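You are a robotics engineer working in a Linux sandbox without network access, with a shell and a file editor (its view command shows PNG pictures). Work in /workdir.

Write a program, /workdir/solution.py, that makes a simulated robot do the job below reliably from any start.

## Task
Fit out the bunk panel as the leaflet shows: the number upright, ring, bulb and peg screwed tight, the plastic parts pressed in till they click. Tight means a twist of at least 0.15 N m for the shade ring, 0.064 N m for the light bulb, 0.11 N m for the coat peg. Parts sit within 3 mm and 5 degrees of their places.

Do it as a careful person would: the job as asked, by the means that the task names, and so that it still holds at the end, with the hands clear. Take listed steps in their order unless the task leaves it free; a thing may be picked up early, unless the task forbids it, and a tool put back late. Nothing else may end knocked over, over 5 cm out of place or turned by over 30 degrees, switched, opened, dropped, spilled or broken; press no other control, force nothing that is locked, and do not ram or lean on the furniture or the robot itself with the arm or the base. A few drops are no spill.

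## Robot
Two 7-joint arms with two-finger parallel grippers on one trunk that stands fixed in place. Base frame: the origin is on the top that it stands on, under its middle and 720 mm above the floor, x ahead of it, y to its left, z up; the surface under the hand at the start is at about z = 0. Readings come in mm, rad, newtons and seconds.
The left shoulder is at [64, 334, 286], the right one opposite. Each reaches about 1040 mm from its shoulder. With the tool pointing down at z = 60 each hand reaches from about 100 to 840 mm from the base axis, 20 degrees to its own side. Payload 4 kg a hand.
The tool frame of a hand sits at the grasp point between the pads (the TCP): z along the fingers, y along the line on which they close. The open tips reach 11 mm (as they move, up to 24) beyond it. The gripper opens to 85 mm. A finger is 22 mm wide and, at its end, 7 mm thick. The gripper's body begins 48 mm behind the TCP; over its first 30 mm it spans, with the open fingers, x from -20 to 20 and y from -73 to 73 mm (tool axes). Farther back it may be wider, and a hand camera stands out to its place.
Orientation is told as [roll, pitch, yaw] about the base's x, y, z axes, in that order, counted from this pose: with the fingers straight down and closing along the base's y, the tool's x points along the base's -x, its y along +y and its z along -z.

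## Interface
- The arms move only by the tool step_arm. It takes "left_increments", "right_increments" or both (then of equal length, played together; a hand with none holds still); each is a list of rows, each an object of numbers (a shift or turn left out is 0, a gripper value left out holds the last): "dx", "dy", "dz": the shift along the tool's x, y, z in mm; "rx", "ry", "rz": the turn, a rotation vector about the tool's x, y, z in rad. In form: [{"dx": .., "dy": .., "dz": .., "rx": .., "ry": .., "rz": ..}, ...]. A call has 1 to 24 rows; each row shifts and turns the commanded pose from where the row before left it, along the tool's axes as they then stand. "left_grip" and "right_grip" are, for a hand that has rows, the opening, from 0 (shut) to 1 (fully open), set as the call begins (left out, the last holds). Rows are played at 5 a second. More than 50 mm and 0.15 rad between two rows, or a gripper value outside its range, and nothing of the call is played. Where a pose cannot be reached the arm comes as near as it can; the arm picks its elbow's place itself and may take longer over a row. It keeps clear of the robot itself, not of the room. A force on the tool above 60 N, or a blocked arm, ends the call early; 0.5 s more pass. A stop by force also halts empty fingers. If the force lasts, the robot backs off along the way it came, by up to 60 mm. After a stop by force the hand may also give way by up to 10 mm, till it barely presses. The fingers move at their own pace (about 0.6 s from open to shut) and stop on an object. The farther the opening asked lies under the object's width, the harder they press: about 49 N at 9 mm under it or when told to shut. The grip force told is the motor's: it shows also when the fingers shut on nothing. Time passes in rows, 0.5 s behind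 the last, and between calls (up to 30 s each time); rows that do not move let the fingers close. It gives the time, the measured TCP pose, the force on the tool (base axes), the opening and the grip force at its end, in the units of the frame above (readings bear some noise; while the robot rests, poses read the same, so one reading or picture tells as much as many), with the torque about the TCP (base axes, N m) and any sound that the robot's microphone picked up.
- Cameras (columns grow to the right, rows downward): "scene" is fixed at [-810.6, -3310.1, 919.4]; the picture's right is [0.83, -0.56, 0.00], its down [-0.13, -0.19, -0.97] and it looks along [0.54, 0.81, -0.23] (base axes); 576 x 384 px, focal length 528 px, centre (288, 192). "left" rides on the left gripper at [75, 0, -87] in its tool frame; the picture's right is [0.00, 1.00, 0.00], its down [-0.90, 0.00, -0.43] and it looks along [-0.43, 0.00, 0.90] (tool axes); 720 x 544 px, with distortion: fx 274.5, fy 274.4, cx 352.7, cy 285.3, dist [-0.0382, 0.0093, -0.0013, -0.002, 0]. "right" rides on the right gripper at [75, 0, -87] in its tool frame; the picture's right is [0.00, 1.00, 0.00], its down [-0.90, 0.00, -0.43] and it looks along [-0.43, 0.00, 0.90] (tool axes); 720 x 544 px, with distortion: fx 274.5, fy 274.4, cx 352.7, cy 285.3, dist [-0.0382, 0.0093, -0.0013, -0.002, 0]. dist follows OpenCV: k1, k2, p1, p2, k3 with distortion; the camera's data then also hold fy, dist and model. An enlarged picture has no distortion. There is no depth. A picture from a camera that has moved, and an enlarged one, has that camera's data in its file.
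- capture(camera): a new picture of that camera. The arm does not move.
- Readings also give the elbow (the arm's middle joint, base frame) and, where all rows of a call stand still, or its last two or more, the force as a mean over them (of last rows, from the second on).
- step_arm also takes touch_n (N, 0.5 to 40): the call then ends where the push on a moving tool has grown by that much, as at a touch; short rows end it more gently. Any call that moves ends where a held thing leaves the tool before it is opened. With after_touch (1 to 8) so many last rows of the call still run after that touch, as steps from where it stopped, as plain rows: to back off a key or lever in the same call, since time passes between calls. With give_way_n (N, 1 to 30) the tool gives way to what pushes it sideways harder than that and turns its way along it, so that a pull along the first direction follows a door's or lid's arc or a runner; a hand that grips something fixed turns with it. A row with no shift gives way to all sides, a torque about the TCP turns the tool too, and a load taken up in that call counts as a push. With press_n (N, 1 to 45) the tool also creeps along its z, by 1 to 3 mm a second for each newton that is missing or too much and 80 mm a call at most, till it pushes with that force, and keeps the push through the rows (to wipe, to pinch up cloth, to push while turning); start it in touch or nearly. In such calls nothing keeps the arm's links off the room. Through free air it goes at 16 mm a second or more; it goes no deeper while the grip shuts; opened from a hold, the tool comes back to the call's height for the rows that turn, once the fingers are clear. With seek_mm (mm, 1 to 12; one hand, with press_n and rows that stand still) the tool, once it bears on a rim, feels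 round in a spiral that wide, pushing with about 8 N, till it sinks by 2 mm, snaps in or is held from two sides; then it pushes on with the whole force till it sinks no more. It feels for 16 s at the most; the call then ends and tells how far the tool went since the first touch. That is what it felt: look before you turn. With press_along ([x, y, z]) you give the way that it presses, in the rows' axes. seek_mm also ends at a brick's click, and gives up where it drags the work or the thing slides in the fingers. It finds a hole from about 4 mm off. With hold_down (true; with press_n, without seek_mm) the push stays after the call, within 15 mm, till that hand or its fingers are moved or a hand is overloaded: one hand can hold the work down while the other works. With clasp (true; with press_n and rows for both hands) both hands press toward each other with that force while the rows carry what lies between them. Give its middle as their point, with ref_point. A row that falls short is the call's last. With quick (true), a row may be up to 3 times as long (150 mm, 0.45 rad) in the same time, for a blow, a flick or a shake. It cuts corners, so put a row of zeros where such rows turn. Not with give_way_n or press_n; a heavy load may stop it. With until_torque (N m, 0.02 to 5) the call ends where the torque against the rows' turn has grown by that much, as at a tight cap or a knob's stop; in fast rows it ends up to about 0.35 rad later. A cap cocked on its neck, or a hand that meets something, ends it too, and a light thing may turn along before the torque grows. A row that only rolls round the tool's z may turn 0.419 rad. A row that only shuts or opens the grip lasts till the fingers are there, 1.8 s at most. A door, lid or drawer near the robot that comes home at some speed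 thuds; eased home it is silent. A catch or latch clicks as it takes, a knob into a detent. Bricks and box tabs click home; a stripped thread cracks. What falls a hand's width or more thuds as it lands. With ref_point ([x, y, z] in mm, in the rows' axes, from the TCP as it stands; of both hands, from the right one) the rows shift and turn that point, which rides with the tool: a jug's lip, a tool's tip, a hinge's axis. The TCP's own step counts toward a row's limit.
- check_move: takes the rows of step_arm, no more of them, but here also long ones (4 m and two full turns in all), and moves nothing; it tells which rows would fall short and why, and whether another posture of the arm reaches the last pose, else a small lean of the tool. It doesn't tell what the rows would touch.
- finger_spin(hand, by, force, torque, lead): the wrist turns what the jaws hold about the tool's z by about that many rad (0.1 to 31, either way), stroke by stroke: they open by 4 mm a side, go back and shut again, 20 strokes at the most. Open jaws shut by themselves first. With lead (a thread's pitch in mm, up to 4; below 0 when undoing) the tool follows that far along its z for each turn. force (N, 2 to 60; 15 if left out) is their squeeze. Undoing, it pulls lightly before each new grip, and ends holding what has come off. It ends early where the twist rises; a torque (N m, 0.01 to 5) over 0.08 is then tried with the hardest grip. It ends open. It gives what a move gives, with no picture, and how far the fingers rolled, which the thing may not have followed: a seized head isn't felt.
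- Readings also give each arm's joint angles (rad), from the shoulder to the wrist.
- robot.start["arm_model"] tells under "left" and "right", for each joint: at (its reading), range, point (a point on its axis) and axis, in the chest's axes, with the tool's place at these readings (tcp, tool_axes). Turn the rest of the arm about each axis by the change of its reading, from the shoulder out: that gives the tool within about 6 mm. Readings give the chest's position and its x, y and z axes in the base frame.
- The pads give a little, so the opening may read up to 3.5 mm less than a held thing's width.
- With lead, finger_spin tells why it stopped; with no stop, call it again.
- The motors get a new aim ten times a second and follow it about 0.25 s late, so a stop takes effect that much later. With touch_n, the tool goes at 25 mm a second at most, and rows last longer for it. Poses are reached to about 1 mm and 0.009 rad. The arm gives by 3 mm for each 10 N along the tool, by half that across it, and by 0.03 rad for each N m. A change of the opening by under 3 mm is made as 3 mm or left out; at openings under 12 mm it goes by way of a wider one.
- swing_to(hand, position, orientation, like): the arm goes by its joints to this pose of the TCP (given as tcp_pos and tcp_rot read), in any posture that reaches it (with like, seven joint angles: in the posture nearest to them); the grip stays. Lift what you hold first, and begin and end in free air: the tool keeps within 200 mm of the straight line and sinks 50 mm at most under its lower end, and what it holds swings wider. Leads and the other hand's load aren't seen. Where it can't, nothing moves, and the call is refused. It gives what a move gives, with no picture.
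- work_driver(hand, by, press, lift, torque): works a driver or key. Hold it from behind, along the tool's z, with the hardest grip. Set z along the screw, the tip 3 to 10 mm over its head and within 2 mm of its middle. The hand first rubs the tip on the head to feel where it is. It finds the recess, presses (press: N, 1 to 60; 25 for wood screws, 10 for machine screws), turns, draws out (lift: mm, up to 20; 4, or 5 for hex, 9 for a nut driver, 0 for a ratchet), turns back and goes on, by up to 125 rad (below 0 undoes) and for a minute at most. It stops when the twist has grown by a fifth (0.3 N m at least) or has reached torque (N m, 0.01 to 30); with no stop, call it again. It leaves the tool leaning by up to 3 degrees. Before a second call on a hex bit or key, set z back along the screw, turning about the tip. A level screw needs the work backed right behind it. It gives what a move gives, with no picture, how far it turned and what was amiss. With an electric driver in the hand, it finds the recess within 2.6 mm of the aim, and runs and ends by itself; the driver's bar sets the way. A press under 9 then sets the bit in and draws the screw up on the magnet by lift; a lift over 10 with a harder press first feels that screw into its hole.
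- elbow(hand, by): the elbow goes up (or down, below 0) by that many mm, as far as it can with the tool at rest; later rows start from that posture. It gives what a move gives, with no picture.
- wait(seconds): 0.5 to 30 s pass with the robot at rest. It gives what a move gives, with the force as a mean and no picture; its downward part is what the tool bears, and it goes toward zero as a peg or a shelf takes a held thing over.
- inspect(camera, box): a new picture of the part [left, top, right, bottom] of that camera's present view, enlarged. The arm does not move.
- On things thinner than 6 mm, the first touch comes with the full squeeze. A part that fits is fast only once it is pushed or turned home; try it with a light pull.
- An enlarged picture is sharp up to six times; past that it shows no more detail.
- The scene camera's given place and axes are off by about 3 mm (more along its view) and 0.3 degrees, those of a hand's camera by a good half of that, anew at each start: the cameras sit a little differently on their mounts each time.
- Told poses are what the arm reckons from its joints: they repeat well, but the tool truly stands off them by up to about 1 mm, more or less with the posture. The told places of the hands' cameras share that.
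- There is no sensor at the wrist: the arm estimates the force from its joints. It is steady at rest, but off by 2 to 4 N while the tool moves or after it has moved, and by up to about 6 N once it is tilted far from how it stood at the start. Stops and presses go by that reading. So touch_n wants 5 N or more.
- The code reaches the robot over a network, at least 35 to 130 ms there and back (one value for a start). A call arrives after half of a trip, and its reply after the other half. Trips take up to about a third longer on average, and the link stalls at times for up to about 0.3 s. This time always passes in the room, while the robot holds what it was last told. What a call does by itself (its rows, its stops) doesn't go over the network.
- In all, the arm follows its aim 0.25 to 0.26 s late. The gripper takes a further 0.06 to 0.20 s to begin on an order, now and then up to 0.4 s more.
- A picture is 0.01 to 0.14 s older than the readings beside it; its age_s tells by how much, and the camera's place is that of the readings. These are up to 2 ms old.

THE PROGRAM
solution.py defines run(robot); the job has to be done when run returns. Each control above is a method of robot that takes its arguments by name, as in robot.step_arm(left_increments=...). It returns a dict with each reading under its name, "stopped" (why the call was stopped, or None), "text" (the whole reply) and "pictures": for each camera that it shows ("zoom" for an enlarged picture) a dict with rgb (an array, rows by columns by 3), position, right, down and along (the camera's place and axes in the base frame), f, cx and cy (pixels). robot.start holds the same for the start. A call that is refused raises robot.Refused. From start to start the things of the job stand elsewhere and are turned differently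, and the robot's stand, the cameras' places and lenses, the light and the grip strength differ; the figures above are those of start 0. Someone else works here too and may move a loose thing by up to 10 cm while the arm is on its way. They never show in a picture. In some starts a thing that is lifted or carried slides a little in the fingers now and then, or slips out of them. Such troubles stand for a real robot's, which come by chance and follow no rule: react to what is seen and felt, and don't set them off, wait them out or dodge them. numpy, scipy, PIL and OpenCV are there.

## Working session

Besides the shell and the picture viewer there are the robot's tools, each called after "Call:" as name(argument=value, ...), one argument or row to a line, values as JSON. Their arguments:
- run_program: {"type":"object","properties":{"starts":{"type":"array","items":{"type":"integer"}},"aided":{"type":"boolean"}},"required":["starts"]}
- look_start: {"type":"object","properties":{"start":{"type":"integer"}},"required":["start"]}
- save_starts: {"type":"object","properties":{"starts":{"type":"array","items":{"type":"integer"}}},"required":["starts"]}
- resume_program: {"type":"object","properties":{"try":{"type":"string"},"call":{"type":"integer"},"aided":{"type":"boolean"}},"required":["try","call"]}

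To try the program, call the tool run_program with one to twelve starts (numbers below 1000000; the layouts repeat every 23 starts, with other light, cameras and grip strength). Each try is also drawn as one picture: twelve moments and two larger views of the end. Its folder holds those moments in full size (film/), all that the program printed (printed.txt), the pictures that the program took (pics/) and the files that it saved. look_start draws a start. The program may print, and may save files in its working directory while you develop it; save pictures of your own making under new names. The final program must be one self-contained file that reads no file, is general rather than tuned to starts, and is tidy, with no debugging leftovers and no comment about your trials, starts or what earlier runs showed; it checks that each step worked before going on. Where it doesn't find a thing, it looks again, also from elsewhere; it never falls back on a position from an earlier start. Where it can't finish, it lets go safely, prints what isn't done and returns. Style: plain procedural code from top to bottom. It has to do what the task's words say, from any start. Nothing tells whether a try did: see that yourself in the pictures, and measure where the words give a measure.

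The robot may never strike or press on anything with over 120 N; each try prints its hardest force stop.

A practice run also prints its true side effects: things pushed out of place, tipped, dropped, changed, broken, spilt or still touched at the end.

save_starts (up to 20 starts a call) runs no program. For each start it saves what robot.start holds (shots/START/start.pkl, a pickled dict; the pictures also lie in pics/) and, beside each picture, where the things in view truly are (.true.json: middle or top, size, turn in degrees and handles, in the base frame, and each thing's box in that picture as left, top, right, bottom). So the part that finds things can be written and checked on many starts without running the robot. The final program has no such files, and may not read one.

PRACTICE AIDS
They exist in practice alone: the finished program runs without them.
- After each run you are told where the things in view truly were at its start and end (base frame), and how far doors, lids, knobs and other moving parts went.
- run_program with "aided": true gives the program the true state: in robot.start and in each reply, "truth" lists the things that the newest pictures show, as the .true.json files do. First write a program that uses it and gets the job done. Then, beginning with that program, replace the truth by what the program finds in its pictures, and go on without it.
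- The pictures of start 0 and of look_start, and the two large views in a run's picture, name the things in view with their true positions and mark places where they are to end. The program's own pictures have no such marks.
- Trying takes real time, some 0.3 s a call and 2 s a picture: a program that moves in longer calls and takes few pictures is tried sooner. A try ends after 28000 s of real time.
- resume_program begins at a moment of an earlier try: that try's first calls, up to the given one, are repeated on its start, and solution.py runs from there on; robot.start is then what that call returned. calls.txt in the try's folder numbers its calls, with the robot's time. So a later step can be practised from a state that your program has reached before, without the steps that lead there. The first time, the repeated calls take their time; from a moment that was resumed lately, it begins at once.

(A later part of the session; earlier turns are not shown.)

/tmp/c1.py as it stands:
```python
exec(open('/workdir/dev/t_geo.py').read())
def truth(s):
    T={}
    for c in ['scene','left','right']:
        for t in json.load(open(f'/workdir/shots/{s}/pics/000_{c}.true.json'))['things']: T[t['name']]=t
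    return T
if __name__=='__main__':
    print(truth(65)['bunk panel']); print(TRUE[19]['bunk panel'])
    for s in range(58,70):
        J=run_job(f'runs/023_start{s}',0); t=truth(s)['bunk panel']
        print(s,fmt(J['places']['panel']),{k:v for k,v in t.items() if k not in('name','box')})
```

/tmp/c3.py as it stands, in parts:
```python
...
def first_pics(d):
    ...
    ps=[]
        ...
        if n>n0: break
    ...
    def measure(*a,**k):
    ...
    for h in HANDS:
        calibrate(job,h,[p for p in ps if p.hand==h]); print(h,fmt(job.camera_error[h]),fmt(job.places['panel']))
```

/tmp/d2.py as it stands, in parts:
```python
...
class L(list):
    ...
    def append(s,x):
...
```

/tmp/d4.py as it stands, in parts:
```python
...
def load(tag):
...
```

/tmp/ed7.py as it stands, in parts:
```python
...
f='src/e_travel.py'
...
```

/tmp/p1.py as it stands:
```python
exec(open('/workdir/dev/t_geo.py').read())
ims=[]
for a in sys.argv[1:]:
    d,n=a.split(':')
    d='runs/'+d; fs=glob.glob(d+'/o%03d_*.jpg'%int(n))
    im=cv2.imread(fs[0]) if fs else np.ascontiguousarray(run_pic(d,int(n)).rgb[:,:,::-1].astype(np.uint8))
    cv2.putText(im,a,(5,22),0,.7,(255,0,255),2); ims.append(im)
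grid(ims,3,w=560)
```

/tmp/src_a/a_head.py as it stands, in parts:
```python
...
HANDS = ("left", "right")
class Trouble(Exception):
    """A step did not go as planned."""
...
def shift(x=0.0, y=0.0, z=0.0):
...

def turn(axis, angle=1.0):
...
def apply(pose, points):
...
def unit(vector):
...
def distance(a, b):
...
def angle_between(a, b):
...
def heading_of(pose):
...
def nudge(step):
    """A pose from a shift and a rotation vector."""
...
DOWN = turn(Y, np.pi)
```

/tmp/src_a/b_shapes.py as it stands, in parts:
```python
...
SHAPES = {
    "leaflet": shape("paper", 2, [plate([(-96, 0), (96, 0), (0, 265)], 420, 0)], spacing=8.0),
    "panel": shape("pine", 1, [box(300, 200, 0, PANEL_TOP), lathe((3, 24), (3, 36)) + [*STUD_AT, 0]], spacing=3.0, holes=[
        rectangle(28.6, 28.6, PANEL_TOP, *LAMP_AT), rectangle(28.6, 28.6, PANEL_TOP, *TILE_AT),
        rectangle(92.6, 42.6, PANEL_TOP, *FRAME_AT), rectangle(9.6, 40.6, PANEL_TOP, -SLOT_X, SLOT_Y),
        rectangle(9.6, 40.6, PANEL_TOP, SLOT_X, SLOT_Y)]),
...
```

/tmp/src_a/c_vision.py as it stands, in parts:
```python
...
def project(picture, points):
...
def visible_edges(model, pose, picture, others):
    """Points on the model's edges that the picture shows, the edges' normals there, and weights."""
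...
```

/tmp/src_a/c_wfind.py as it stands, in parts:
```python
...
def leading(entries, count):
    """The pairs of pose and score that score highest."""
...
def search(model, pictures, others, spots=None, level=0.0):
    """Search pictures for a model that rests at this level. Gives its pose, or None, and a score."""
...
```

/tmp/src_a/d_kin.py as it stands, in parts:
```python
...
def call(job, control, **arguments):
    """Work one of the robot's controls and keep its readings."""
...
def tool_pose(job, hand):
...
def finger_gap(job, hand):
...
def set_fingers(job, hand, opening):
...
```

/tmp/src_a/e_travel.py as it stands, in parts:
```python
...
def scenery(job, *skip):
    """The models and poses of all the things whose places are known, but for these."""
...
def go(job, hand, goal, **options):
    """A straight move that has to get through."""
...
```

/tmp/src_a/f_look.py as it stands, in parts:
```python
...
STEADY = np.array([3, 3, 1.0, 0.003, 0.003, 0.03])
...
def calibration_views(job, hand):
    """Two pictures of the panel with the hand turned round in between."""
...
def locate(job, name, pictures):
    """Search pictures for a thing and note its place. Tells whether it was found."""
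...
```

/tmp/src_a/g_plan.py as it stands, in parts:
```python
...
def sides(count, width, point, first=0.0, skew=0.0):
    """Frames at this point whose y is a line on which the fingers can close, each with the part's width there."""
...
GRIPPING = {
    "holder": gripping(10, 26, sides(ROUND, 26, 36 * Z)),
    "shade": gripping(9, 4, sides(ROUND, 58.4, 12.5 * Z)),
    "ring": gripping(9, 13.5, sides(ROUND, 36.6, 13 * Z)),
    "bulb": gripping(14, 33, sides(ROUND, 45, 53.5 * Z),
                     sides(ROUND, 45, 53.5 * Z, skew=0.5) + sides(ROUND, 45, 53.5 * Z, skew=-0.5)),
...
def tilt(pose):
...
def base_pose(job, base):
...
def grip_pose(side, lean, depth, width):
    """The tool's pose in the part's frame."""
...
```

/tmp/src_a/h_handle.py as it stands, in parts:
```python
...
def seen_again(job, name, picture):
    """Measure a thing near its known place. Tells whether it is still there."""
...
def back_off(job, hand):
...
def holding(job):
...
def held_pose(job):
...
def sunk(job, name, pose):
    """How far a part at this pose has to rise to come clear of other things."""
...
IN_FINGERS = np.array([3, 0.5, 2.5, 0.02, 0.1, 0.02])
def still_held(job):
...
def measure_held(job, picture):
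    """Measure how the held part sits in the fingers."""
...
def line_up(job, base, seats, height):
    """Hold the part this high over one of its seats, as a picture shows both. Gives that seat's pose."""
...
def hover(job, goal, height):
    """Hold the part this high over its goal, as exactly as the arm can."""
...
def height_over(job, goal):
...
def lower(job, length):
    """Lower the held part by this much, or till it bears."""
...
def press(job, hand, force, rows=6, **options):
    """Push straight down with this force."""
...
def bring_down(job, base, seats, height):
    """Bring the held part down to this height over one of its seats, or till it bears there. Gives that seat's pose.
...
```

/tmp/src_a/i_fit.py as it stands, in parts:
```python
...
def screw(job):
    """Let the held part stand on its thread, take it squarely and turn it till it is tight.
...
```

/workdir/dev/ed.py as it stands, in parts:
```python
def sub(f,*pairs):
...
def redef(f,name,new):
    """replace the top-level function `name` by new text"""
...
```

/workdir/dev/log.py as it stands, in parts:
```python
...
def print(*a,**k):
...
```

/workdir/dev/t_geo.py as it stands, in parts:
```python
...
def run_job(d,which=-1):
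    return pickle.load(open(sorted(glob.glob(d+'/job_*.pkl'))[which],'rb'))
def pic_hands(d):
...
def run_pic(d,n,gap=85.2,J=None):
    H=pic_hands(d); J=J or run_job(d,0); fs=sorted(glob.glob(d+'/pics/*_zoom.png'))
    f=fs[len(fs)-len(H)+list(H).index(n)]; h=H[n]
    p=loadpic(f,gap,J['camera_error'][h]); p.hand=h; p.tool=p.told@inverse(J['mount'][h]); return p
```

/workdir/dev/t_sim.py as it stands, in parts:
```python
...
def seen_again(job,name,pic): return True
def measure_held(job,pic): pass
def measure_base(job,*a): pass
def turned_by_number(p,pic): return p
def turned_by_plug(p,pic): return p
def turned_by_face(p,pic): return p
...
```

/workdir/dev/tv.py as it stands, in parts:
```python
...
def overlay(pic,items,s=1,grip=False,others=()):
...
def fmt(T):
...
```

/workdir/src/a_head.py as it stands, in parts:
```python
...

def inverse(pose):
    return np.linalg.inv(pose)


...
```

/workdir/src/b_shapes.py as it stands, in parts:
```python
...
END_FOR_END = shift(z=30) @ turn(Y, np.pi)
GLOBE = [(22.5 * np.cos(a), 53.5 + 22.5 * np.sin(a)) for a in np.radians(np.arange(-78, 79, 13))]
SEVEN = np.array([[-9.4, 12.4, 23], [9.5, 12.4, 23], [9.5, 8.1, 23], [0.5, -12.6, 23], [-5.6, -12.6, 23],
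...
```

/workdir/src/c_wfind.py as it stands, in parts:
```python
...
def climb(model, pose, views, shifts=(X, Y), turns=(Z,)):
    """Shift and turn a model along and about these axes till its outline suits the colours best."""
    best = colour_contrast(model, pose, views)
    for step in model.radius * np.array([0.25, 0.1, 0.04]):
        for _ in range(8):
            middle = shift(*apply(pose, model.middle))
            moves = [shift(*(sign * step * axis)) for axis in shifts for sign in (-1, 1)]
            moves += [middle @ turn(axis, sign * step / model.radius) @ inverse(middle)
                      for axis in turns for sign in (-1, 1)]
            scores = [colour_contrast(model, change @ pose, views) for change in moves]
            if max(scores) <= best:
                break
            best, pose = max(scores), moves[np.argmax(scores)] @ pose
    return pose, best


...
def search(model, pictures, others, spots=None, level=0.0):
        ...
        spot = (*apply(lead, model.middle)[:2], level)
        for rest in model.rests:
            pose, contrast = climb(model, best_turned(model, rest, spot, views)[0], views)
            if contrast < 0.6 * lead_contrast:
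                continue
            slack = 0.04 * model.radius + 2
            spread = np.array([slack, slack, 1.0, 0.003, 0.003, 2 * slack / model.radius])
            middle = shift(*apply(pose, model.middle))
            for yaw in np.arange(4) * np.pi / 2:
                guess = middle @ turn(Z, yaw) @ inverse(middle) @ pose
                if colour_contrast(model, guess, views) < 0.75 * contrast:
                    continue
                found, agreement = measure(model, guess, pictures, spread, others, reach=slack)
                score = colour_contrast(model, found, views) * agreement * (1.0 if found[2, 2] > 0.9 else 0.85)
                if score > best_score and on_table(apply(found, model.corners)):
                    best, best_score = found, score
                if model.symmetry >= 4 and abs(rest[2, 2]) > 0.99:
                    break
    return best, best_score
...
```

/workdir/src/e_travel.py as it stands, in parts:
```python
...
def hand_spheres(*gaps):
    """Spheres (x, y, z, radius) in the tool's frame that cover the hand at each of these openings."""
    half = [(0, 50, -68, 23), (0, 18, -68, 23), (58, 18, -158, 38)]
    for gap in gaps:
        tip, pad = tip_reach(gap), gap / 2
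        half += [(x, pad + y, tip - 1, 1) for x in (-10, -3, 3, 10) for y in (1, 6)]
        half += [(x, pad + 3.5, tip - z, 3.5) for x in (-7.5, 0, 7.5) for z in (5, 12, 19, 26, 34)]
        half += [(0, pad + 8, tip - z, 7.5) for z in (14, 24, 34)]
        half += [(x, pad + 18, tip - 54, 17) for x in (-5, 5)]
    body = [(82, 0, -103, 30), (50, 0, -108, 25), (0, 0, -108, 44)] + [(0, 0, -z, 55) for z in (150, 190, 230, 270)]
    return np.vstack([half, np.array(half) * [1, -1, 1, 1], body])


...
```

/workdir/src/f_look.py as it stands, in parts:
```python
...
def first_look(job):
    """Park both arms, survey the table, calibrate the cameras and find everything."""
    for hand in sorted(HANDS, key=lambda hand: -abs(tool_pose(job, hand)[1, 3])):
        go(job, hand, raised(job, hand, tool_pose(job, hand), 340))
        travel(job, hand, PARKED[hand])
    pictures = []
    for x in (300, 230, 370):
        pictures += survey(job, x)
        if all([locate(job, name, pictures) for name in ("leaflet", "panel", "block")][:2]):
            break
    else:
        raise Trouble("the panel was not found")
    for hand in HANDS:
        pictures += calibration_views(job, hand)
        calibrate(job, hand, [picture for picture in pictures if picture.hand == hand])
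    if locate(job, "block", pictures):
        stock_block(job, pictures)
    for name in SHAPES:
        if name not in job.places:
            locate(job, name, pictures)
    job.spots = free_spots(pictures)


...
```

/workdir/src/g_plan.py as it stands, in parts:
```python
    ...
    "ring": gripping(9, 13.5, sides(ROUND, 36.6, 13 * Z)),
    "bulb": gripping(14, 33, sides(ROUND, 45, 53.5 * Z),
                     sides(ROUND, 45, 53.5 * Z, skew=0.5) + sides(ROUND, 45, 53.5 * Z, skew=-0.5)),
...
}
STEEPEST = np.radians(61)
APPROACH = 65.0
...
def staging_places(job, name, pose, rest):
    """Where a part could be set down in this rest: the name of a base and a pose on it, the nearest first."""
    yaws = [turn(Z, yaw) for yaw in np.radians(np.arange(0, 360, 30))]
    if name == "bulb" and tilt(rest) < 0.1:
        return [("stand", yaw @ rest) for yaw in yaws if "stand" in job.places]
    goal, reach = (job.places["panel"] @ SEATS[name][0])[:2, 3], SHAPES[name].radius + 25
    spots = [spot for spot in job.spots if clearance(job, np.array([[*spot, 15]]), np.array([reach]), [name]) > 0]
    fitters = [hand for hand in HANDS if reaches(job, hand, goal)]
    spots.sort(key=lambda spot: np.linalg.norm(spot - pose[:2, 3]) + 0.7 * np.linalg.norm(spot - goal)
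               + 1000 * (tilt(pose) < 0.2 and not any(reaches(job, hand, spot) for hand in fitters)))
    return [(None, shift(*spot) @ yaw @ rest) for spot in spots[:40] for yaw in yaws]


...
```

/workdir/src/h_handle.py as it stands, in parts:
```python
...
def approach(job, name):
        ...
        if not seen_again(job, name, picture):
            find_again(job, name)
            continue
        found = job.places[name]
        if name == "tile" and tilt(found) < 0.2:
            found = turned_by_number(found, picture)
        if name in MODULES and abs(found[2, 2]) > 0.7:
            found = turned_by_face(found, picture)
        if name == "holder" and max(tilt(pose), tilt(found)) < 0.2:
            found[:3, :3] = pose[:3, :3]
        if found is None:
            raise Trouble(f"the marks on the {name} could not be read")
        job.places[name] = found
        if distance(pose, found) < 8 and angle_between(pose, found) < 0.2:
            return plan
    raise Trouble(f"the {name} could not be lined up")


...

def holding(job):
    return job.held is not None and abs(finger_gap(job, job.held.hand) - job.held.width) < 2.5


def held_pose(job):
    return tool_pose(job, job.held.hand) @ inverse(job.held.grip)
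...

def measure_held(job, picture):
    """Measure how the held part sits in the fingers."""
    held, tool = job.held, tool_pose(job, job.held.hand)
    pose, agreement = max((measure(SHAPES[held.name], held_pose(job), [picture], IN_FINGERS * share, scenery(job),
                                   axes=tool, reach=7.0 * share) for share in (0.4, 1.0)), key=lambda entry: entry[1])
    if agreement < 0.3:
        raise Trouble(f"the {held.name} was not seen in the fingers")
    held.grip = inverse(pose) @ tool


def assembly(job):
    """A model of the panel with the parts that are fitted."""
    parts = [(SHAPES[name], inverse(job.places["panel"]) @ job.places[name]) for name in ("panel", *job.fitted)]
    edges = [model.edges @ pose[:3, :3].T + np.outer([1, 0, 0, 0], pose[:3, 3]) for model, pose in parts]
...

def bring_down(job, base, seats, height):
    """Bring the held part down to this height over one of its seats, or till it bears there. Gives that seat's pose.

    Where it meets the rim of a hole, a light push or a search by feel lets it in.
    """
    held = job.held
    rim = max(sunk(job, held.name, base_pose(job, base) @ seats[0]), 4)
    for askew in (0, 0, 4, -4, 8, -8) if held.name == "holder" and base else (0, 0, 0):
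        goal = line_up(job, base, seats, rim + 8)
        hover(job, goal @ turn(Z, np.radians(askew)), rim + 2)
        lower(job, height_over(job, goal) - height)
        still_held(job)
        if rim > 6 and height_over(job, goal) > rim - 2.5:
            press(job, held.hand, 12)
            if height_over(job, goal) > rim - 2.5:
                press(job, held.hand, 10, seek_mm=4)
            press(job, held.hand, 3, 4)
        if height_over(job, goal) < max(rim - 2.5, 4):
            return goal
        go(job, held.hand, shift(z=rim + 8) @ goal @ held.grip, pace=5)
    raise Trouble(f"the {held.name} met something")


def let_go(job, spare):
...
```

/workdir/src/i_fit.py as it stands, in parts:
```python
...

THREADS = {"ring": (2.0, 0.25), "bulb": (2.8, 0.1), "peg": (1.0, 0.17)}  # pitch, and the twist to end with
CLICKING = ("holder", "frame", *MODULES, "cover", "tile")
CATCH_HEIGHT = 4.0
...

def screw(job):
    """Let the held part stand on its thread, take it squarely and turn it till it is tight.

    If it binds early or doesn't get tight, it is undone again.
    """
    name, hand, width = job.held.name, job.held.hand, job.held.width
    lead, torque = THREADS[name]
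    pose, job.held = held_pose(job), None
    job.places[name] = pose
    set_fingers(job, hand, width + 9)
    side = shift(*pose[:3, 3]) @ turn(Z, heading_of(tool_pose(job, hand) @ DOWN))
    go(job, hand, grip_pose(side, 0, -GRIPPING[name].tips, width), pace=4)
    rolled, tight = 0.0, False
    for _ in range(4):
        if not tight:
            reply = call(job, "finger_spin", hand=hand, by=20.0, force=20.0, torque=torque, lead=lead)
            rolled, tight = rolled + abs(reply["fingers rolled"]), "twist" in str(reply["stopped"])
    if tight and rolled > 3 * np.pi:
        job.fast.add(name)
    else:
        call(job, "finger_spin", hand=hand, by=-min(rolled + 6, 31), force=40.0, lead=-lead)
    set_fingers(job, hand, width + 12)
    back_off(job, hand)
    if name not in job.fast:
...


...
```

```bash
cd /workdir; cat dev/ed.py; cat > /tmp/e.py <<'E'
exec(open('/workdir/dev/ed.py').read())
redef('f_look','calibrate','''def sighting(job, picture):
    """Points on the panel's edges and the pixels at which a picture shows them, or None."""
    panel, others, spread = SHAPES["panel"], scenery(job, "panel"), np.array([4, 4, 3, 0.01, 0.01, 0.01])
    guesses = [shift(*offset) @ job.places["panel"] for offset in (0 * X, 7 * X, -7 * X, 7 * Y, -7 * Y)]
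    pose, agreement = leading([measure(panel, guess, [picture], spread, others, reach=7.0) for guess in guesses], 1)[0]
    points = visible_edges(panel, pose, picture, others)[0][::4]
    if agreement < 0.65 or len(points) < 60:
        return None
    return SimpleNamespace(picture=picture, points=points, pixels=project(picture, apply(pose, points)),
                           noise=0.3 * np.sqrt(len(points)) * picture.f / 250)


def calibrate(job, pictures):
    """Work out how the hands' cameras sit on their mounts, from views of the panel."""
    sightings, rough = list(filter(None, (sighting(job, picture) for picture in pictures))), job.places["panel"]

    def poses(values):
        errors = {hand: nudge(step * [1.5, 1.5, 1.5, 0.003, 0.003, 0.003])
                  for hand, step in zip(HANDS, values[:12].reshape(2, 6))}
        return errors, shift(*(rough[:2, 3] + values[12:14])) @ turn(Z, heading_of(rough) + values[14] / 100)

    def misfit(values):
        errors, panel = poses(values)
        misses = [values[:12], 0.1 * values[12:]]
        for seen in sightings:
            view = SimpleNamespace(pose=seen.picture.told @ errors[seen.picture.hand], f=seen.picture.f,
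                                   centre=seen.picture.centre)
            misses.append((project(view, apply(panel, seen.points)) - seen.pixels).ravel() / seen.noise)
        return np.concatenate(misses)

    job.camera_error, job.places["panel"] = poses(least_squares(misfit, np.zeros(15)).x)
    for picture in pictures:
        picture.pose = picture.told @ job.camera_error[picture.hand]
''')
sub('f_look',('''        pictures += calibration_views(job, hand)
        calibrate(job, hand, [picture for picture in pictures if picture.hand == hand])
''','''        pictures += calibration_views(job, hand)
    for _ in range(2):
        calibrate(job, pictures)
'''))
E
python3 /tmp/e.py; cat > /tmp/c4.py <<'E'
exec(open('/tmp/c3.py').read().split("if __name__=='__main__':\n    d=")[0])
for d in sys.argv[1:]:
    J,ps=first_pics(d); s=int(d.split('start')[1])
    job=SimpleNamespace(places={},camera_error={h:np.eye(4) for h in HANDS},fitted=[])
    for name in('leaflet','panel','block'): locate(job,name,ps[:6])
    t=time.process_time(); o=[]
    for _ in range(2): calibrate(job,ps); o.append(dict(job.camera_error))
    t=time.process_time()-t
    res=[]
    for p in ps:
        k=sighting(job,p)
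        if k: res.append('%s%.1f'%(p.hand[0],np.linalg.norm((project(p,apply(job.places['panel'],k.points))-k.pixels).mean(axis=0))*np.linalg.norm(p.pose[:3,3]-job.places['panel'][:3,3])/p.f))
    print(s,' '.join(fmt(job.camera_error[h])+'d%.1f/%.1f'%(distance(job.camera_error[h],J['camera_error'][h]),distance(job.camera_error[h],o[0][h])) for h in HANDS),np.round(job.places['panel'][:2,3]-TRUE[s%23]['bunk panel']['centre'][:2],1),' '.join(res),'%.0fs'%t,flush=True)
E
export OMP_NUM_THREADS=1; python3 /tmp/c4.py runs/021_* > /tmp/o1.txt 2>&1 & python3 /tmp/c4.py runs/023_* > /tmp/o2.txt 2>&1; wait; cat /tmp/o1.txt /tmp/o2.txt
```

```text
def sub(f,*pairs):
    f='/workdir/'+f; s=open(f).read()
    for a,b in pairs:
        assert a in s,(f,a)
        s=s.replace(a,b)
    open(f,'w').write(s)
def redef(f,name,new):
    """replace the top-level function `name` by new text"""
    import re
    f='/workdir/'+f; s=open(f).read(); a=s.index('def %s('%name)
    m=re.search(r'\n\n\n(?=\S)',s[a:]); b=a+m.start() if m else len(s.rstrip('\n'))
    s=s[:a]+new.strip('\n')+s[b:] if new.strip() else s[:a].rstrip('\n')+s[b:]
    open(f,'w').write(s)
Traceback (most recent call last):
  File "/tmp/c4.py", line 7, in <module>
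    for _ in range(2): calibrate(job,ps); o.append(dict(job.camera_error))
                       ~~~~~~~~~^^^^^^^^
TypeError: calibrate() missing 1 required positional argument: 'pictures'
Traceback (most recent call last):
  File "/tmp/c4.py", line 7, in <module>
    for _ in range(2): calibrate(job,ps); o.append(dict(job.camera_error))
                       ~~~~~~~~~^^^^^^^^
TypeError: calibrate() missing 1 required positional argument: 'pictures'Traceback (most recent call last):
  File "/tmp/e.py", line 2, in <module>
    redef('f_look','calibrate','''def sighting(job, picture):
    ~~~~~^^^^^^^^^^^^^^^^^^^^^^^^^^^^^^^^^^^^^^^^^^^^^^^^^^^^
        """Points on the panel's edges and the pixels at which a picture shows them, or None."""
        ^^^^^^^^^^^^^^^^^^^^^^^^^^^^^^^^^^^^^^^^^^^^^^^^^^^^^^^^^^^^^^^^^^^^^^^^^^^^^^^^^^^^^^^^
    ...<30 lines>...
            picture.pose = picture.told @ job.camera_error[picture.hand]
            ^^^^^^^^^^^^^^^^^^^^^^^^^^^^^^^^^^^^^^^^^^^^^^^^^^^^^^^^^^^^
    ''')
    ^^^^
  File "<string>", line 10, in redef
FileNotFoundError: [Errno 2] No such file or directory: '/workdir/f_look'
```

```bash
cd /workdir; sed -i "s#f='/workdir/'+f;#f='/workdir/'+(f if '.' in f else 'src/'+f+'.py');#" dev/ed.py; python3 /tmp/e.py && { export OMP_NUM_THREADS=1; python3 /tmp/c4.py runs/021_* > /tmp/o1.txt 2>&1 & python3 /tmp/c4.py runs/023_* > /tmp/o2.txt 2>&1; wait; cat /tmp/o1.txt /tmp/o2.txt; }
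```

```text
46 (0.8 -0.7 0.3 | -0.0 -0.1 -0.1)d0.2/0.0 (-1.1 -2.8 1.4 | -0.2 -0.1 -0.1)d0.4/0.1 [ 0.5 -0. ] l0.5 l0.4 r0.9 r0.2 r0.1 l0.5 l0.6 r0.5 r0.5 3s
47 (0.1 0.2 3.8 | 0.1 -0.1 0.2)d0.2/0.2 (-1.2 0.1 -1.4 | -0.2 -0.1 -0.2)d0.2/0.0 [ 1.  -0.4] l0.2 l0.6 l1.0 r0.4 r0.3 l0.3 l0.3 r0.4 r0.4 3s
48 (-1.0 -1.7 2.8 | 0.0 -0.1 -0.1)d0.1/0.0 (1.0 0.4 1.0 | 0.1 0.1 -0.1)d0.1/0.0 [-0.2 -1. ] l0.4 l0.2 l0.2 r0.3 r0.7 l0.2 l0.2 r0.2 r0.2 3s
49 (-0.3 3.6 1.5 | -0.0 0.1 0.2)d0.4/0.0 (0.1 1.6 -4.4 | 0.1 0.1 -0.0)d0.2/0.0 [0.5 0.3] l0.8 l0.6 l1.0 r0.5 r0.5 l0.8 l0.2 r0.6 r0.3 3s
50 (-2.0 -0.7 -0.5 | 0.2 -0.2 -0.2)d0.5/0.0 (0.6 -1.7 -0.3 | -0.2 -0.1 0.3)d0.2/0.0 [-0.3 -1.2] l0.9 l0.5 l0.9 r0.5 r0.6 l0.9 l0.6 r1.0 r0.7 3s
51 (-0.5 -0.1 0.3 | 0.2 0.0 -0.0)d0.3/0.0 (-0.6 0.1 0.5 | -0.2 0.0 -0.1)d0.1/0.0 [-0.6  0.3] l0.2 l0.6 l0.2 r0.8 r0.4 l0.5 l0.1 r0.3 r0.5 3s
52 (0.8 -0.5 4.6 | 0.1 0.0 0.1)d0.5/0.0 (0.1 -1.4 2.0 | 0.1 0.0 0.1)d0.3/0.0 [-0.7 -0.2] l0.7 l0.9 r0.6 r0.1 r0.6 l0.9 l0.9 r0.8 r0.7 3s
53 (0.9 0.5 -3.7 | -0.2 -0.0 0.2)d0.3/0.1 (0.9 0.8 0.5 | -0.2 -0.0 0.1)d0.2/0.0 [0.2 0.2] l0.5 l1.2 l0.6 r0.4 r0.2 l0.3 l0.3 r0.4 r0.3 3s
54 (-1.1 -0.2 -2.0 | 0.1 -0.0 -0.1)d0.1/0.0 (-1.6 -0.6 1.7 | -0.1 -0.1 -0.0)d0.1/0.0 [-0.1 -0.4] l0.1 l0.3 l0.3 r0.1 r0.4 l0.2 l0.2 r0.2 r0.3 3s
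55 (-0.2 -0.3 -1.5 | -0.1 -0.1 0.1)d0.4/0.0 (-0.4 1.4 -2.9 | -0.2 0.1 -0.1)d0.1/0.0 [-0.4 -0.6] l0.1 l0.3 l0.2 r0.3 r0.7 l0.4 l0.5 r0.6 r0.7 3s
56 (0.8 -1.0 0.1 | 0.0 0.0 0.1)d0.1/0.1 (-0.0 -0.2 0.5 | 0.2 0.1 -0.1)d0.3/0.0 [0.2 0.1] l0.3 l0.2 r0.1 r0.1 r0.5 l0.5 l0.5 r0.5 r0.5 3s
57 (-0.7 1.2 -3.8 | -0.1 -0.1 0.0)d0.5/0.0 (-0.3 0.0 -1.6 | -0.1 -0.1 0.1)d0.1/0.0 [0.  0.1] l0.7 l0.4 l0.3 r0.6 r0.6 l0.5 l0.4 r0.5 r0.6 3s
58 (-1.6 -1.3 -1.3 | 0.1 -0.1 -0.0)d0.2/0.0 (-2.5 0.7 2.1 | 0.0 0.0 -0.0)d0.4/0.0 [0.  0.4] l0.4 l0.4 r0.6 r0.5 r0.2 l1.0 l0.9 r1.0 r0.6 3s
59 (-0.4 0.6 -4.0 | -0.1 -0.1 0.0)d0.2/0.1 (-0.8 -1.5 2.1 | 0.2 -0.2 0.1)d0.5/0.0 [-0.3 -0. ] l0.4 l0.8 r0.3 r0.1 r0.3 l0.9 l0.8 r0.8 r0.7 3s
60 (1.8 -0.8 2.5 | -0.1 -0.0 -0.0)d0.2/0.0 (0.7 0.2 1.9 | -0.0 0.2 -0.2)d0.2/0.0 [ 0. -0.] l0.6 l0.5 l0.7 r0.5 r0.5 r0.5 l0.4 l0.2 r0.4 r0.3 3s
61 (1.7 1.6 0.9 | -0.0 0.0 0.0)d0.2/0.1 (-0.7 0.8 2.5 | 0.1 0.0 0.0)d0.0/0.0 [-0.2 -0.5] l0.2 l0.3 r0.2 r0.2 r0.8 l0.2 l0.2 r0.2 r0.3 3s
62 (-0.9 -1.4 -4.6 | -0.0 0.1 -0.2)d0.1/0.0 (-1.5 -1.3 1.7 | -0.0 -0.2 -0.0)d0.3/0.1 [-0.5 -0.8] l0.2 l0.6 l0.9 r0.8 r0.3 l0.6 l0.6 r0.4 r0.2 3s
63 (0.1 2.0 1.3 | 0.1 0.1 -0.0)d0.1/0.0 (-2.1 -0.7 -0.4 | -0.3 -0.0 -0.0)d0.2/0.0 [0.1 0.1] l0.3 l0.2 l0.6 r0.3 r0.5 l0.3 l0.3 r0.2 r0.3 3s
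64 (0.6 0.2 -1.1 | 0.1 0.0 -0.1)d0.3/0.1 (-0.2 -0.7 0.3 | -0.1 -0.1 0.2)d0.3/0.0 [-0.4  0.7] l0.1 l0.3 l0.4 r0.6 r1.1 l0.3 l0.4 r0.4 r0.5 3s
65 (1.1 2.0 3.5 | -0.2 -0.1 0.1)d4.3/0.0 (-1.0 2.0 4.0 | 0.1 -0.0 -0.1)d0.2/0.0 [ 0.  -0.3] l0.5 l0.2 l0.5 r0.1 r0.6 l0.5 l0.3 r0.4 r0.5 3s
66 (0.1 0.0 3.7 | 0.1 0.0 0.1)d0.1/0.0 (1.1 2.0 -1.2 | -0.1 0.0 0.2)d0.1/0.0 [-0.4  0.7] l0.3 l0.2 l0.9 r0.5 r0.4 l0.3 l0.2 r0.2 r0.3 3s
67 (-1.0 0.9 -4.1 | 0.0 0.0 -0.1)d0.2/0.1 (0.3 -1.7 1.6 | -0.1 0.2 -0.1)d0.2/0.1 [0.1 0.1] l0.5 l0.1 l0.5 r0.1 r0.6 l0.5 l0.3 r0.2 r0.4 3s
68 (-0.6 -0.8 2.9 | 0.2 0.2 -0.1)d0.1/0.0 (-0.8 0.5 2.2 | -0.2 0.1 -0.1)d0.1/0.0 [-0.1 -0. ] l0.3 l0.6 l0.3 r0.1 r0.3 l0.4 l0.2 r0.3 r0.3 3s
69 (1.2 0.7 -0.6 | 0.1 0.1 -0.1)d0.4/0.0 (-1.6 -0.7 -0.2 | -0.0 -0.1 -0.0)d0.5/0.0 [-0.6  0.8] l0.4 l0.6 r0.3 r1.2 r1.1 l0.6 l0.7 r0.6 r0.4 3s
```

```bash
cd /workdir; cat > /tmp/e.py <<'E'
exec(open('/workdir/dev/ed.py').read())
sub('e_travel',('''    half = [(0, 50, -68, 23), (0, 18, -68, 23), (58, 18, -158, 38)]
''','''    half = [(0, 50, -68, 23), (0, 18, -68, 23), (0, 48, -90, 18), (58, 18, -158, 38)]
    half += [(-47, 10, z, 11.5) for z in (-88, -108)]
'''))
sub('f_look',('''def turned_by_plug(''','''def leaning_in_stand(job, pose, picture):
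    """The bulb's pose with the globe where it is and, if the stand is under it, the cap in the stand's hole."""
    stand, agreement = measure(SHAPES["stand"], job.places["stand"], [picture], STEADY, scenery(job, "stand"))
    globe = apply(pose, GLOBE_AT)
    axis = unit(globe - apply(stand if agreement > 0.55 else job.places["stand"], 14.5 * Z))
    return about(globe, turn(np.cross(pose[:3, 2], axis))) @ pose if axis[2] > 0.95 else pose


def turned_by_plug('''))
sub('a_head',('''def inverse(pose):''','''def about(point, rotation):
    """The same rotation, but about this point."""
    return shift(*point) @ rotation @ shift(*-point)


def inverse(pose):'''))
sub('b_shapes',('''GLOBE = [(22.5 * np.cos(a), 53.5 + 22.5 * np.sin(a)) for a in np.radians(np.arange(-78, 79, 13))]''',
'''GLOBE_AT = 53.5 * Z
GLOBE = [(22.5 * np.cos(a), GLOBE_AT[2] + 22.5 * np.sin(a)) for a in np.radians(np.arange(-78, 79, 13))]'''))
sub('g_plan',('53.5 * Z','GLOBE_AT'))
sub('c_wfind',('''            middle = shift(*apply(pose, model.middle))
            moves = [shift(*(sign * step * axis)) for axis in shifts for sign in (-1, 1)]
            moves += [middle @ turn(axis, sign * step / model.radius) @ inverse(middle)
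''','''            moves = [shift(*(sign * step * axis)) for axis in shifts for sign in (-1, 1)]
            moves += [about(apply(pose, model.middle), turn(axis, sign * step / model.radius))
'''),('''            middle = shift(*apply(pose, model.middle))
            for yaw in np.arange(4) * np.pi / 2:
                guess = middle @ turn(Z, yaw) @ inverse(middle) @ pose
''','''            for yaw in np.arange(4) * np.pi / 2:
                guess = about(apply(pose, model.middle), turn(Z, yaw)) @ pose
'''))
sub('h_handle',('''        if name == "holder" and max(tilt(pose), tilt(found)) < 0.2:
''','''        if name == "bulb" and tilt(found) < 0.3:
            found = leaning_in_stand(job, found, picture)
        if name == "holder" and max(tilt(pose), tilt(found)) < 0.2:
'''))
redef('h_handle','holding','''def holding(job):
    held = job.held
    return (held is not None and abs(finger_gap(job, held.hand) - held.width) < 2.5
            and job.readings[held.hand + "_grip_force"] > 4)
''')
redef('h_handle','measure_held','''def measure_held(job, picture):
    """Measure how the held part sits in the fingers, where it may have slid or swivelled."""
    held, tool, found = job.held, tool_pose(job, job.held.hand), []
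    pads = apply(held_pose(job), GRIPPING[held.name].sides[0][0][:3, 3])
    for swivel, share in [(0.0, 0.4)] + [(0.2 * i, 1.0) for i in range(-3, 4)]:
        pose, agreement = measure(SHAPES[held.name], about(pads, turn(tool[:3, 1], swivel)) @ held_pose(job), [picture],
                                  IN_FINGERS * share, scenery(job), axes=tool, reach=7.0 * share)
        found.append((pose, agreement - 0.06 * (swivel != 0)))
    pose, agreement = leading(found, 1)[0]
    if agreement < 0.3:
        raise Trouble(f"the {held.name} was not seen in the fingers")
    held.grip = inverse(pose) @ tool
''')
redef('h_handle','bring_down','''def bring_down(job, base, seats, height):
    """Bring the held part down to this height over one of its seats, or till it bears there. Gives that seat's pose.

    Where it sticks on the way or meets the rim of a hole, a light push or a search by feel lets it in.
    """
    held = job.held
    rim = max(sunk(job, held.name, base_pose(job, base) @ seats[0]), 4)
    bearing = THREADS[held.name].start if held.name in THREADS and base == "panel" else max(height, 0)
    for askew in (0, 0, 4, -4, 8, -8) if held.name == "holder" and base else (0, 0, 0):
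        goal = line_up(job, base, seats, rim + 8)
        hover(job, goal @ turn(Z, np.radians(askew)), rim + 2)
        lower(job, height_over(job, goal) - height)
        still_held(job)
        if rim > 6 and height_over(job, goal) > bearing + 2.5:
            press(job, held.hand, 12)
            if height_over(job, goal) > rim - 2.5:
                press(job, held.hand, 10, seek_mm=4)
            press(job, held.hand, 3, 4)
        if bearing - 6 < height_over(job, goal) < max(rim - 2.5, 6):
            return goal
        go(job, held.hand, shift(z=rim + 8 - height_over(job, goal)) @ tool_pose(job, held.hand), pace=5)
    raise Trouble(f"the {held.name} met something")
''')
sub('i_fit',('''THREADS = {"ring": (2.0, 0.25), "bulb": (2.8, 0.1), "peg": (1.0, 0.17)}  # pitch, and the twist to end with
''',''),('        screw(job)\n','        screw(job, goal)\n'))
sub('g_plan',('''STEEPEST =''','''# How high over its seat a part stands on the start of its thread, the pitch, and the twist (N m) to end with.
THREADS = {"ring": SimpleNamespace(start=6.5, pitch=2.0, twist=0.25),
           "bulb": SimpleNamespace(start=8.4, pitch=2.8, twist=0.1),
           "peg": SimpleNamespace(start=3.5, pitch=1.0, twist=0.17)}
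STEEPEST ='''),
('''               + 1000 * (tilt''','''               + 60 * job.setbacks * job.random.random()
               + 1000 * (tilt'''))
redef('i_fit','screw','''def screw(job, goal):
    """Let the held part stand on its thread, take it squarely and turn it till it is tight.

    If it binds early or doesn't get tight, it is undone again.
    """
    name, hand, width = job.held.name, job.held.hand, job.held.width
    thread, rolled, stopped = THREADS[name], 0.0, ""
    job.places[name], job.held = shift(z=thread.start) @ goal, None
    set_fingers(job, hand, width + 9)
    side = shift(*job.places[name][:3, 3]) @ turn(Z, heading_of(tool_pose(job, hand) @ DOWN))
    go(job, hand, grip_pose(side, 0, -GRIPPING[name].tips, width), pace=4)
    for _ in range(4):
        if not stopped:
            reply = call(job, "finger_spin", hand=hand, by=20.0, force=20.0, torque=thread.twist, lead=thread.pitch)
            rolled, stopped = rolled + abs(reply.get("fingers rolled", 0)), reply["stopped"] or ""
    if "twist" in stopped and rolled > 3 * np.pi:
        job.fast.add(name)
    elif "nothing" not in stopped:
        call(job, "finger_spin", hand=hand, by=-min(rolled + 6, 31), force=40.0, lead=-thread.pitch)
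    set_fingers(job, hand, width + 12)
    back_off(job, hand)
    if name not in job.fast:
        raise Trouble(f"the {name} did not screw on")
''')
E
python3 /tmp/e.py; cat > /tmp/b1.py <<'E'
exec(open('/workdir/dev/t_geo.py').read())
import re
for s in range(58,70):
    d=f'runs/023_start{s}'; L=open(d+'/log.txt').read()
    for m in re.finditer(r'\[(\d+) \d+\] approach bulb \w+ .*base panel',L):
        n=int(m.group(1)); jf=[f for f in sorted(glob.glob(d+'/job_*_bulb.pkl')) if 'match' not in f and int(f.split('job_')[1].split('_')[0])<n][-1]
        J=pickle.load(open(jf,'rb')); job=SimpleNamespace(**J); p=run_pic(d,n,62,J)
        seen_again(job,'bulb',p); st,a=measure(SHAPES["stand"], job.places["stand"], [p], STEADY, scenery(job, "stand"))
        q=leaning_in_stand(job,job.places['bulb'],p)
        held=re.search(r'measure_held bulb (.*?) cpu',L[m.end():]).group(1)
        t=(inverse(p.tool)@q)[:3,2]
        print(s,n,'stand a%.2f'%a,np.round((st-job.places['stand'])[:3,3],1),'lean about x,y',np.degrees([t[1],-t[0]]).round(1),held)
E
OMP_NUM_THREADS=1 python3 /tmp/b1.py; grep "best_match left" runs/023_start65/log.txt | head -4 | cut -c1-230; grep "seen_again left br" runs/023_start65/log.txt | head -3
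```

```text
58 157 stand a0.93 [-0.1 -0.6 -0.8] lean about x,y [-0.9 -0.7] agree 0.85 change in tool (-0.5 -0.1 0.8 | -0.2 -0.7 -0.1)
59 124 stand a0.89 [-0.4  0.3 -0.9] lean about x,y [-0.1 -0.7] agree 0.85 change in tool (-0.2 -0.2 0.2 | -0.3 -0.8 0.0)
60 168 stand a0.94 [-0.5  0.1 -0.1] lean about x,y [-0.6 -1.5] agree 0.85 change in tool (-0.7 -0.2 0.5 | -0.0 -0.8 0.1)
61 175 stand a0.93 [-3.1 -0.6 -0.2] lean about x,y [-1.7 -6. ] agree 0.90 change in tool (-5.7 0.6 0.4 | -0.0 -6.1 0.0)
62 187 stand a0.92 [-0.1  0.2  0. ] lean about x,y [-0.5 -0.8] agree 0.79 change in tool (-1.4 0.1 0.9 | -0.1 -0.8 0.0)
63 150 stand a0.91 [-0.2  0.  -0. ] lean about x,y [0.5 0.3] agree 0.88 change in tool (-0.3 1.1 0.2 | 0.5 -0.7 0.0)
64 194 stand a0.92 [ 1.2 -0.5 -0.7] lean about x,y [-0.  -0.8] agree 0.90 change in tool (-0.2 -0.4 0.4 | -0.4 -0.9 0.0)
65 184 stand a0.00 [0. 0. 0.] lean about x,y [ 7.2 27.8] agree 0.75 change in tool (-3.8 -0.1 0.4 | 1.1 -3.9 0.1)
65 260 stand a0.00 [0. 0. 0.] lean about x,y [-0.1 28.7] agree 0.87 change in tool (-0.8 0.3 0.4 | 1.1 -0.7 -0.0)
66 182 stand a0.92 [ 2.9 -3.1 -0.3] lean about x,y [-6.5  3.5] agree 0.80 change in tool (-6.1 0.6 0.3 | -0.1 -7.1 -0.0)
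67 137 stand a0.92 [ 0.7  0.5 -0. ] lean about x,y [ 0.8 -0.2] agree 0.85 change in tool (-1.3 0.0 2.2 | -0.0 -0.9 0.0)
68 119 stand a0.94 [-0.4 -0.2 -1. ] lean about x,y [-0.  -1.1] agree 0.84 change in tool (-0.6 -0.3 0.2 | -0.2 -0.9 0.0)
69 149 stand a0.96 [-0.3  1.  -0.3] lean about x,y [ 0.4 -0.5] agree 0.80 change in tool (-1.4 -0.1 1.0 | 0.2 -0.7 -0.1)
[1591 3143] best_match left bracket [1587, 1589, 1591] table 0.05 (268.6 500.6 5.5 | -178.3 -90.0 34.1) space 0.15 (230.6 487.8 3.9 | 0.1 -0.1 -90.6) cpu 5.2
[1609 3177] best_match left bracket [1594, 1597, 1600, 1603, 1606, 1609] table 0.00 None space 0.46 (232.3 488.2 4.0 | -0.1 -0.7 -91.0) cpu 6.0
[1617 3202] best_match left bracket [1611, 1614, 1617] table 0.01 (333.1 531.8 33.5 | -90.1 -0.1 86.6) space 0.13 (233.2 484.1 -2.0 | 0.5 0.4 -90.7) cpu 5.2
[1629 3235] best_match left bracket [1620, 1623, 1627, 1629] table 0.00 None space 0.56 (232.3 486.7 -1.4 | 0.0 0.3 -90.8) cpu 3.5
[1584 3129] seen_again left bracket False agree 0.45 (232.4 488.9 3.9 | -0.1 0.1 -90.5) -> (232.4 488.9 3.9 | -0.1 0.1 -90.5) cpu 0.0
```

```bash
cd /workdir; sed -i "s#fs=sorted(glob.glob(d+'/pics/\*_zoom.png'))#fs=sorted(glob.glob(d+'/pics/*_zoom.png'),key=lambda f:int(f.split('/')[-1].split('_')[0]))#; s#sorted(glob.glob(d+'/job_\*.pkl'))\[which\]#sorted(glob.glob(d+'/job_*.pkl'),key=lambda f:int(f.split('job_')[1].split('_')[0]))[which]#" dev/t_geo.py; OMP_NUM_THREADS=1 python3 /tmp/b1.py | grep "^65"; python3 dev/lg.py 023_start66 bulb 183 -v | cut -c1-180 | grep -v low_way; python3 /tmp/p1.py 023_start66:182 023_start66:189 023_start66:201
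```

```text
65 184 stand a0.92 [-3.  -2.2  1.3] lean about x,y [5.3 7. ] agree 0.75 change in tool (-3.8 -0.1 0.4 | 1.1 -3.9 0.1)
65 260 stand a0.96 [ 1.1  0.5 -0.6] lean about x,y [-0.2 -0.1] agree 0.87 change in tool (-0.8 0.3 0.4 | 1.1 -0.7 -0.0)
157 420s ===== bulb
157  plan_staging bulb left cost 4.2 open 61 lean 26/45 base stand from (393.8 -75.3 5.7 | 0 70.9 -94) to (374.4 -206.6 4.4 | 0 -0.1 -120)
160  seen_again bulb True a0.97 (393.8 -75.3 5.7 | 0 70.9 -94) -> (388.2 -75.5 6.1 | 0 71 -87.3)
160  approach bulb left cost 4.2 open 61 lean 26/45 base stand from (388.2 -75.5 6.1 | 0 71 -87.3) to (374.4 -206.6 4.4 | 0 -0.1 -120)
162   l 13 {touch_n: 9} -> [390.7,-130.8,29.9] F [-0.5,-2.4,1.6] gap 61.2 0.1
171  held bulb a0.88 (-0.1 0.4 -0.6 | 0.1 -0.9 0)
171  base stand a0.96 change (0.4 0.1 -0.4 | 0 -0.1 -0.1)
171  base stand a0.95 change (0 0 0 | 0 0 0)
173   l 9 {touch_n: 7} F [-1,-0.2,5.5] gap 45.2 22.6 part(137.1 -246.1 6.3 | 0.3 -0.1 -115.3)
175 453s ===== bulb
182  seen_again bulb True a0.97 (374.8 -206.4 4 | 0 0 -120.1) -> (374.1 -205.3 5.3 | 0 0 -118.9)
182  approach bulb right cost 3 open 61 lean 0/0 base panel from (374.1 -205.3 5.3 | 0 0 -118.9) to (165.7 104.3 38.1 | 0.2 0.2 -64.9)
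```

View /workdir/v/a.png

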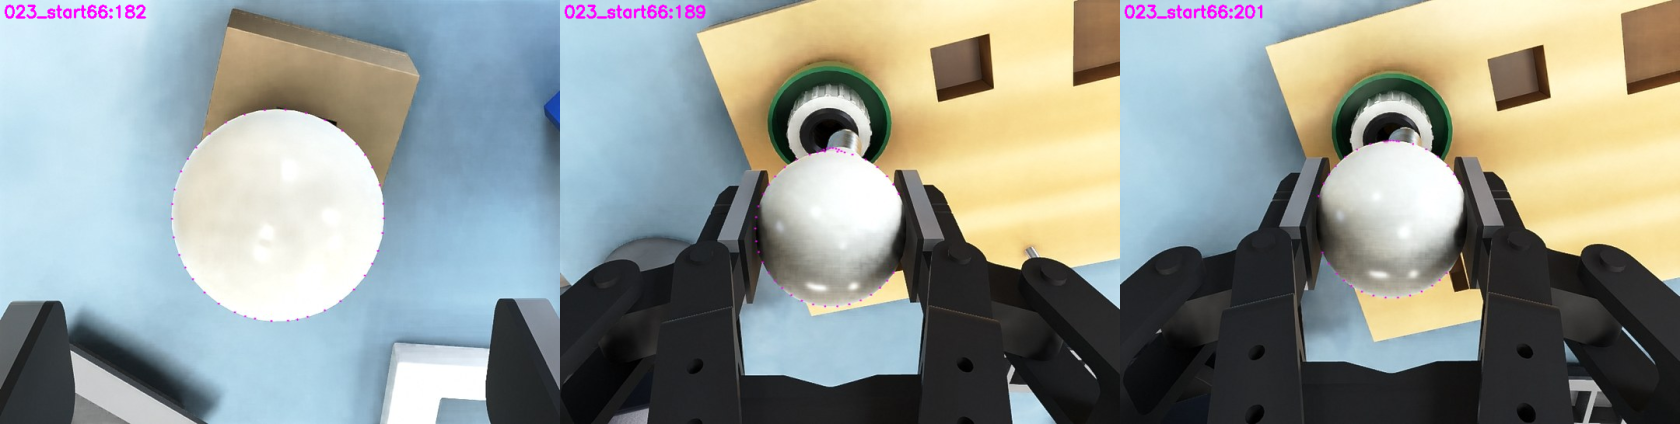

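```bash
cd /workdir; cat > /tmp/e.py <<'E'
exec(open('/workdir/dev/ed.py').read())
redef('h_handle','measure_held','''def measure_held(job, picture):
    """Measure how the held part sits in the fingers, where it may have slid or swivelled."""
    held, others, found = job.held, scenery(job), []
    model, tool = SHAPES[held.name], tool_pose(job, held.hand)
    pads = apply(held_pose(job), GRIPPING[held.name].sides[0][0][:3, 3])
    for swivel, share in [(0.0, 0.4)] + [(0.2 * i, 1.0) for i in range(-3, 4)]:
        guess = about(pads, turn(tool[:3, 1], swivel)) @ held_pose(job)
        pose, agreement = measure(model, guess, [picture], IN_FINGERS * share, others, axes=tool, reach=7.0 * share)
        shown = visible_edges(model, pose, picture, others)[2].sum()
        found.append((pose, (agreement - 0.3 - 0.1 * (swivel != 0)) * shown))
    pose, evidence = leading(found, 1)[0]
    if evidence <= 0:
        raise Trouble(f"the {held.name} was not seen in the fingers")
    held.grip = inverse(pose) @ tool
''')
E
python3 /tmp/e.py; cat > /tmp/h1.py <<'E'
exec(open('/workdir/dev/t_geo.py').read())
import re
def parse(t):
    v=[float(x) for x in t.replace('|',' ').split()]; T=shift(*v[:3]); T[:3,:3]=Rotation.from_euler('xyz',v[3:],degrees=True).as_matrix(); return T
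def held_cases(d):
    J=None; last=None; first=False
    for l in open(d+'/log.txt'):
        m=re.match(r'\[(\d+) \d+\] ===== (.*)',l)
        if m: J=pickle.load(open(d+'/job_%03d_%s.pkl'%(int(m.group(1)),m.group(2).replace(' ','_')),'rb')); name=m.group(2); first=True
        m=re.search(r'gap (\S+) \S+ +part\(([^)]*)\)',l)
        if m: last=m
        m=re.match(r'\[(\d+) \d+\] measure_held',l)
        if m and first:
            first=False; n=int(m.group(1)); p=run_pic(d,n,float(last.group(1)),J)
            job=SimpleNamespace(**J); job.places=dict(J['places']); job.places.pop(name,None)
            pose=J['places']['panel']@parse(last.group(2))
            job.held=SimpleNamespace(name=name,hand=p.hand,grip=inverse(pose)@p.tool,width=float(last.group(1)))
            yield n,name,job,p,pose
if __name__=='__main__':
  _m=measure
  def measure(*a,**k):
    r=_m(*a,**k); C.append(r); return r
  cnt=0
  for d in sys.argv[1:]:
    for n,name,job,p,pose in held_cases(d):
        tool_pose=lambda job,hand:p.tool
        C=[]; cnt+=1
        try: measure_held(job,p)
        except Trouble as e: print(d[5:],n,e,[round(c[1],2) for c in C]); continue
        new=held_pose(job); old=max((C[0],C[4]),key=lambda c:c[1])
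        if distance(new,old[0])>0.8 or angle_between(new,old[0])>0.025:
            print(d[5:],n,name,'old %.2f'%old[1],fmt(inverse(pose)@old[0]),'new',fmt(inverse(pose)@new),[round(c[1],2) for c in C],[i for i,c in enumerate(C) if distance(c[0],new)<1e-6],flush=True)
            cv2.imwrite('/tmp/hh_%s_%d.png'%(d[-2:],n),overlay(p,[(SHAPES[name],new)]))
  print(cnt)
E
export OMP_NUM_THREADS=1; rm -f /tmp/hh_*; python3 /tmp/h1.py runs/023_start{58,59,60,61,62,63,64} > /tmp/o1.txt 2>&1 & python3 /tmp/h1.py runs/023_start{65,66,67,68,69} > /tmp/o2.txt 2>&1; wait; cat /tmp/o1.txt /tmp/o2.txt
```

```text
023_start58 653 left bracket old 0.89 (-0.1 -0.3 -0.5 | -0.0 -0.1 0.5) new (-0.2 -1.6 -2.5 | -1.7 -0.1 0.4) [0.89, 0.14, 0.46, 0.87, 0.86, 0.79, 0.58, 0.48] [4]
023_start58 673 right bracket old 0.89 (-0.1 0.2 -0.5 | 0.1 0.2 0.1) new (-0.2 -1.0 -2.7 | -1.3 0.1 -0.1) [0.89, 0.4, 0.64, 0.88, 0.88, 0.63, 0.58, 0.55] [4]
023_start59 317 blue module old 0.90 (0.2 -0.4 -0.4 | 0.0 -0.0 -0.0) new (2.7 0.1 1.9 | 0.3 -1.7 0.0) [0.9, 0.45, 0.48, 0.9, 0.82, 0.8, 0.65, 0.59] [4]
023_start60 616 left bracket old 0.90 (-0.1 0.1 -0.4 | 0.1 0.1 0.0) new (-0.5 -1.2 -2.4 | -1.4 0.2 -0.5) [0.9, 0.62, 0.78, 0.83, 0.86, 0.65, 0.55, 0.53] [4]
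023_start61 54 the holder was not seen in the fingers [0.17, 0.2, 0.16, 0.19, 0.16, 0.17, 0.16, 0.17]
023_start61 234 frame old 0.86 (0.3 0.1 0.3 | 0.3 -0.0 -0.4) new (0.2 -0.7 -0.0 | -1.7 0.2 -0.3) [0.86, 0.73, 0.69, 0.86, 0.86, 0.85, 0.54, 0.42] [5]
023_start62 353 blue module old 0.94 (1.2 0.6 0.8 | -0.3 -0.1 -0.3) new (1.4 0.2 0.1 | -0.2 2.7 -0.2) [0.92, 0.56, 0.66, 0.79, 0.94, 0.97, 0.84, 0.65] [0]
023_start62 377 blue module old 0.77 (-0.9 0.3 -0.3 | 0.1 -0.2 0.1) new (1.5 -0.2 1.9 | -0.4 -1.8 0.2) [0.77, 0.38, 0.26, 0.59, 0.73, 0.57, 0.56, 0.53] [4]
023_start64 594 right bracket old 0.89 (-0.1 0.1 -0.2 | 0.4 -0.1 0.4) new (-0.2 -1.4 -2.3 | -1.6 -0.1 0.3) [0.89, 0.49, 0.62, 0.89, 0.89, 0.79, 0.64, 0.56] [4]
167
023_start66 171 bulb old 0.90 (0.5 -0.4 0.4 | 0.1 -0.1 0.0) new (32.1 -0.5 10.5 | -0.1 -36.2 0.1) [0.87, 0.73, 0.89, 0.91, 0.9, 0.92, 0.92, 0.89] [7]
023_start66 189 bulb old 0.79 (4.7 -3.9 -0.3 | -5.0 -5.1 0.2) new (-0.6 0.9 -0.8 | 0.4 0.6 0.0) [0.67, 0.9, 0.88, 0.87, 0.79, 0.65, 0.66, 0.64] [0]
023_start68 400 peg old 0.29 (-0.6 0.4 -3.3 | 0.6 -1.6 -0.0) new (13.7 -0.9 -3.4 | -0.6 -23.2 0.2) [0.22, 0.47, 0.87, 0.87, 0.29, 0.23, 0.28, 0.32] [2]
023_start69 138 bulb old 0.89 (1.1 -0.0 -0.3 | 0.0 -0.4 -0.0) new (-5.3 0.0 -0.2 | 0.1 6.5 -0.0) [0.89, 0.52, 0.57, 0.92, 0.89, 0.92, 0.94, 0.92] [3]
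131
```

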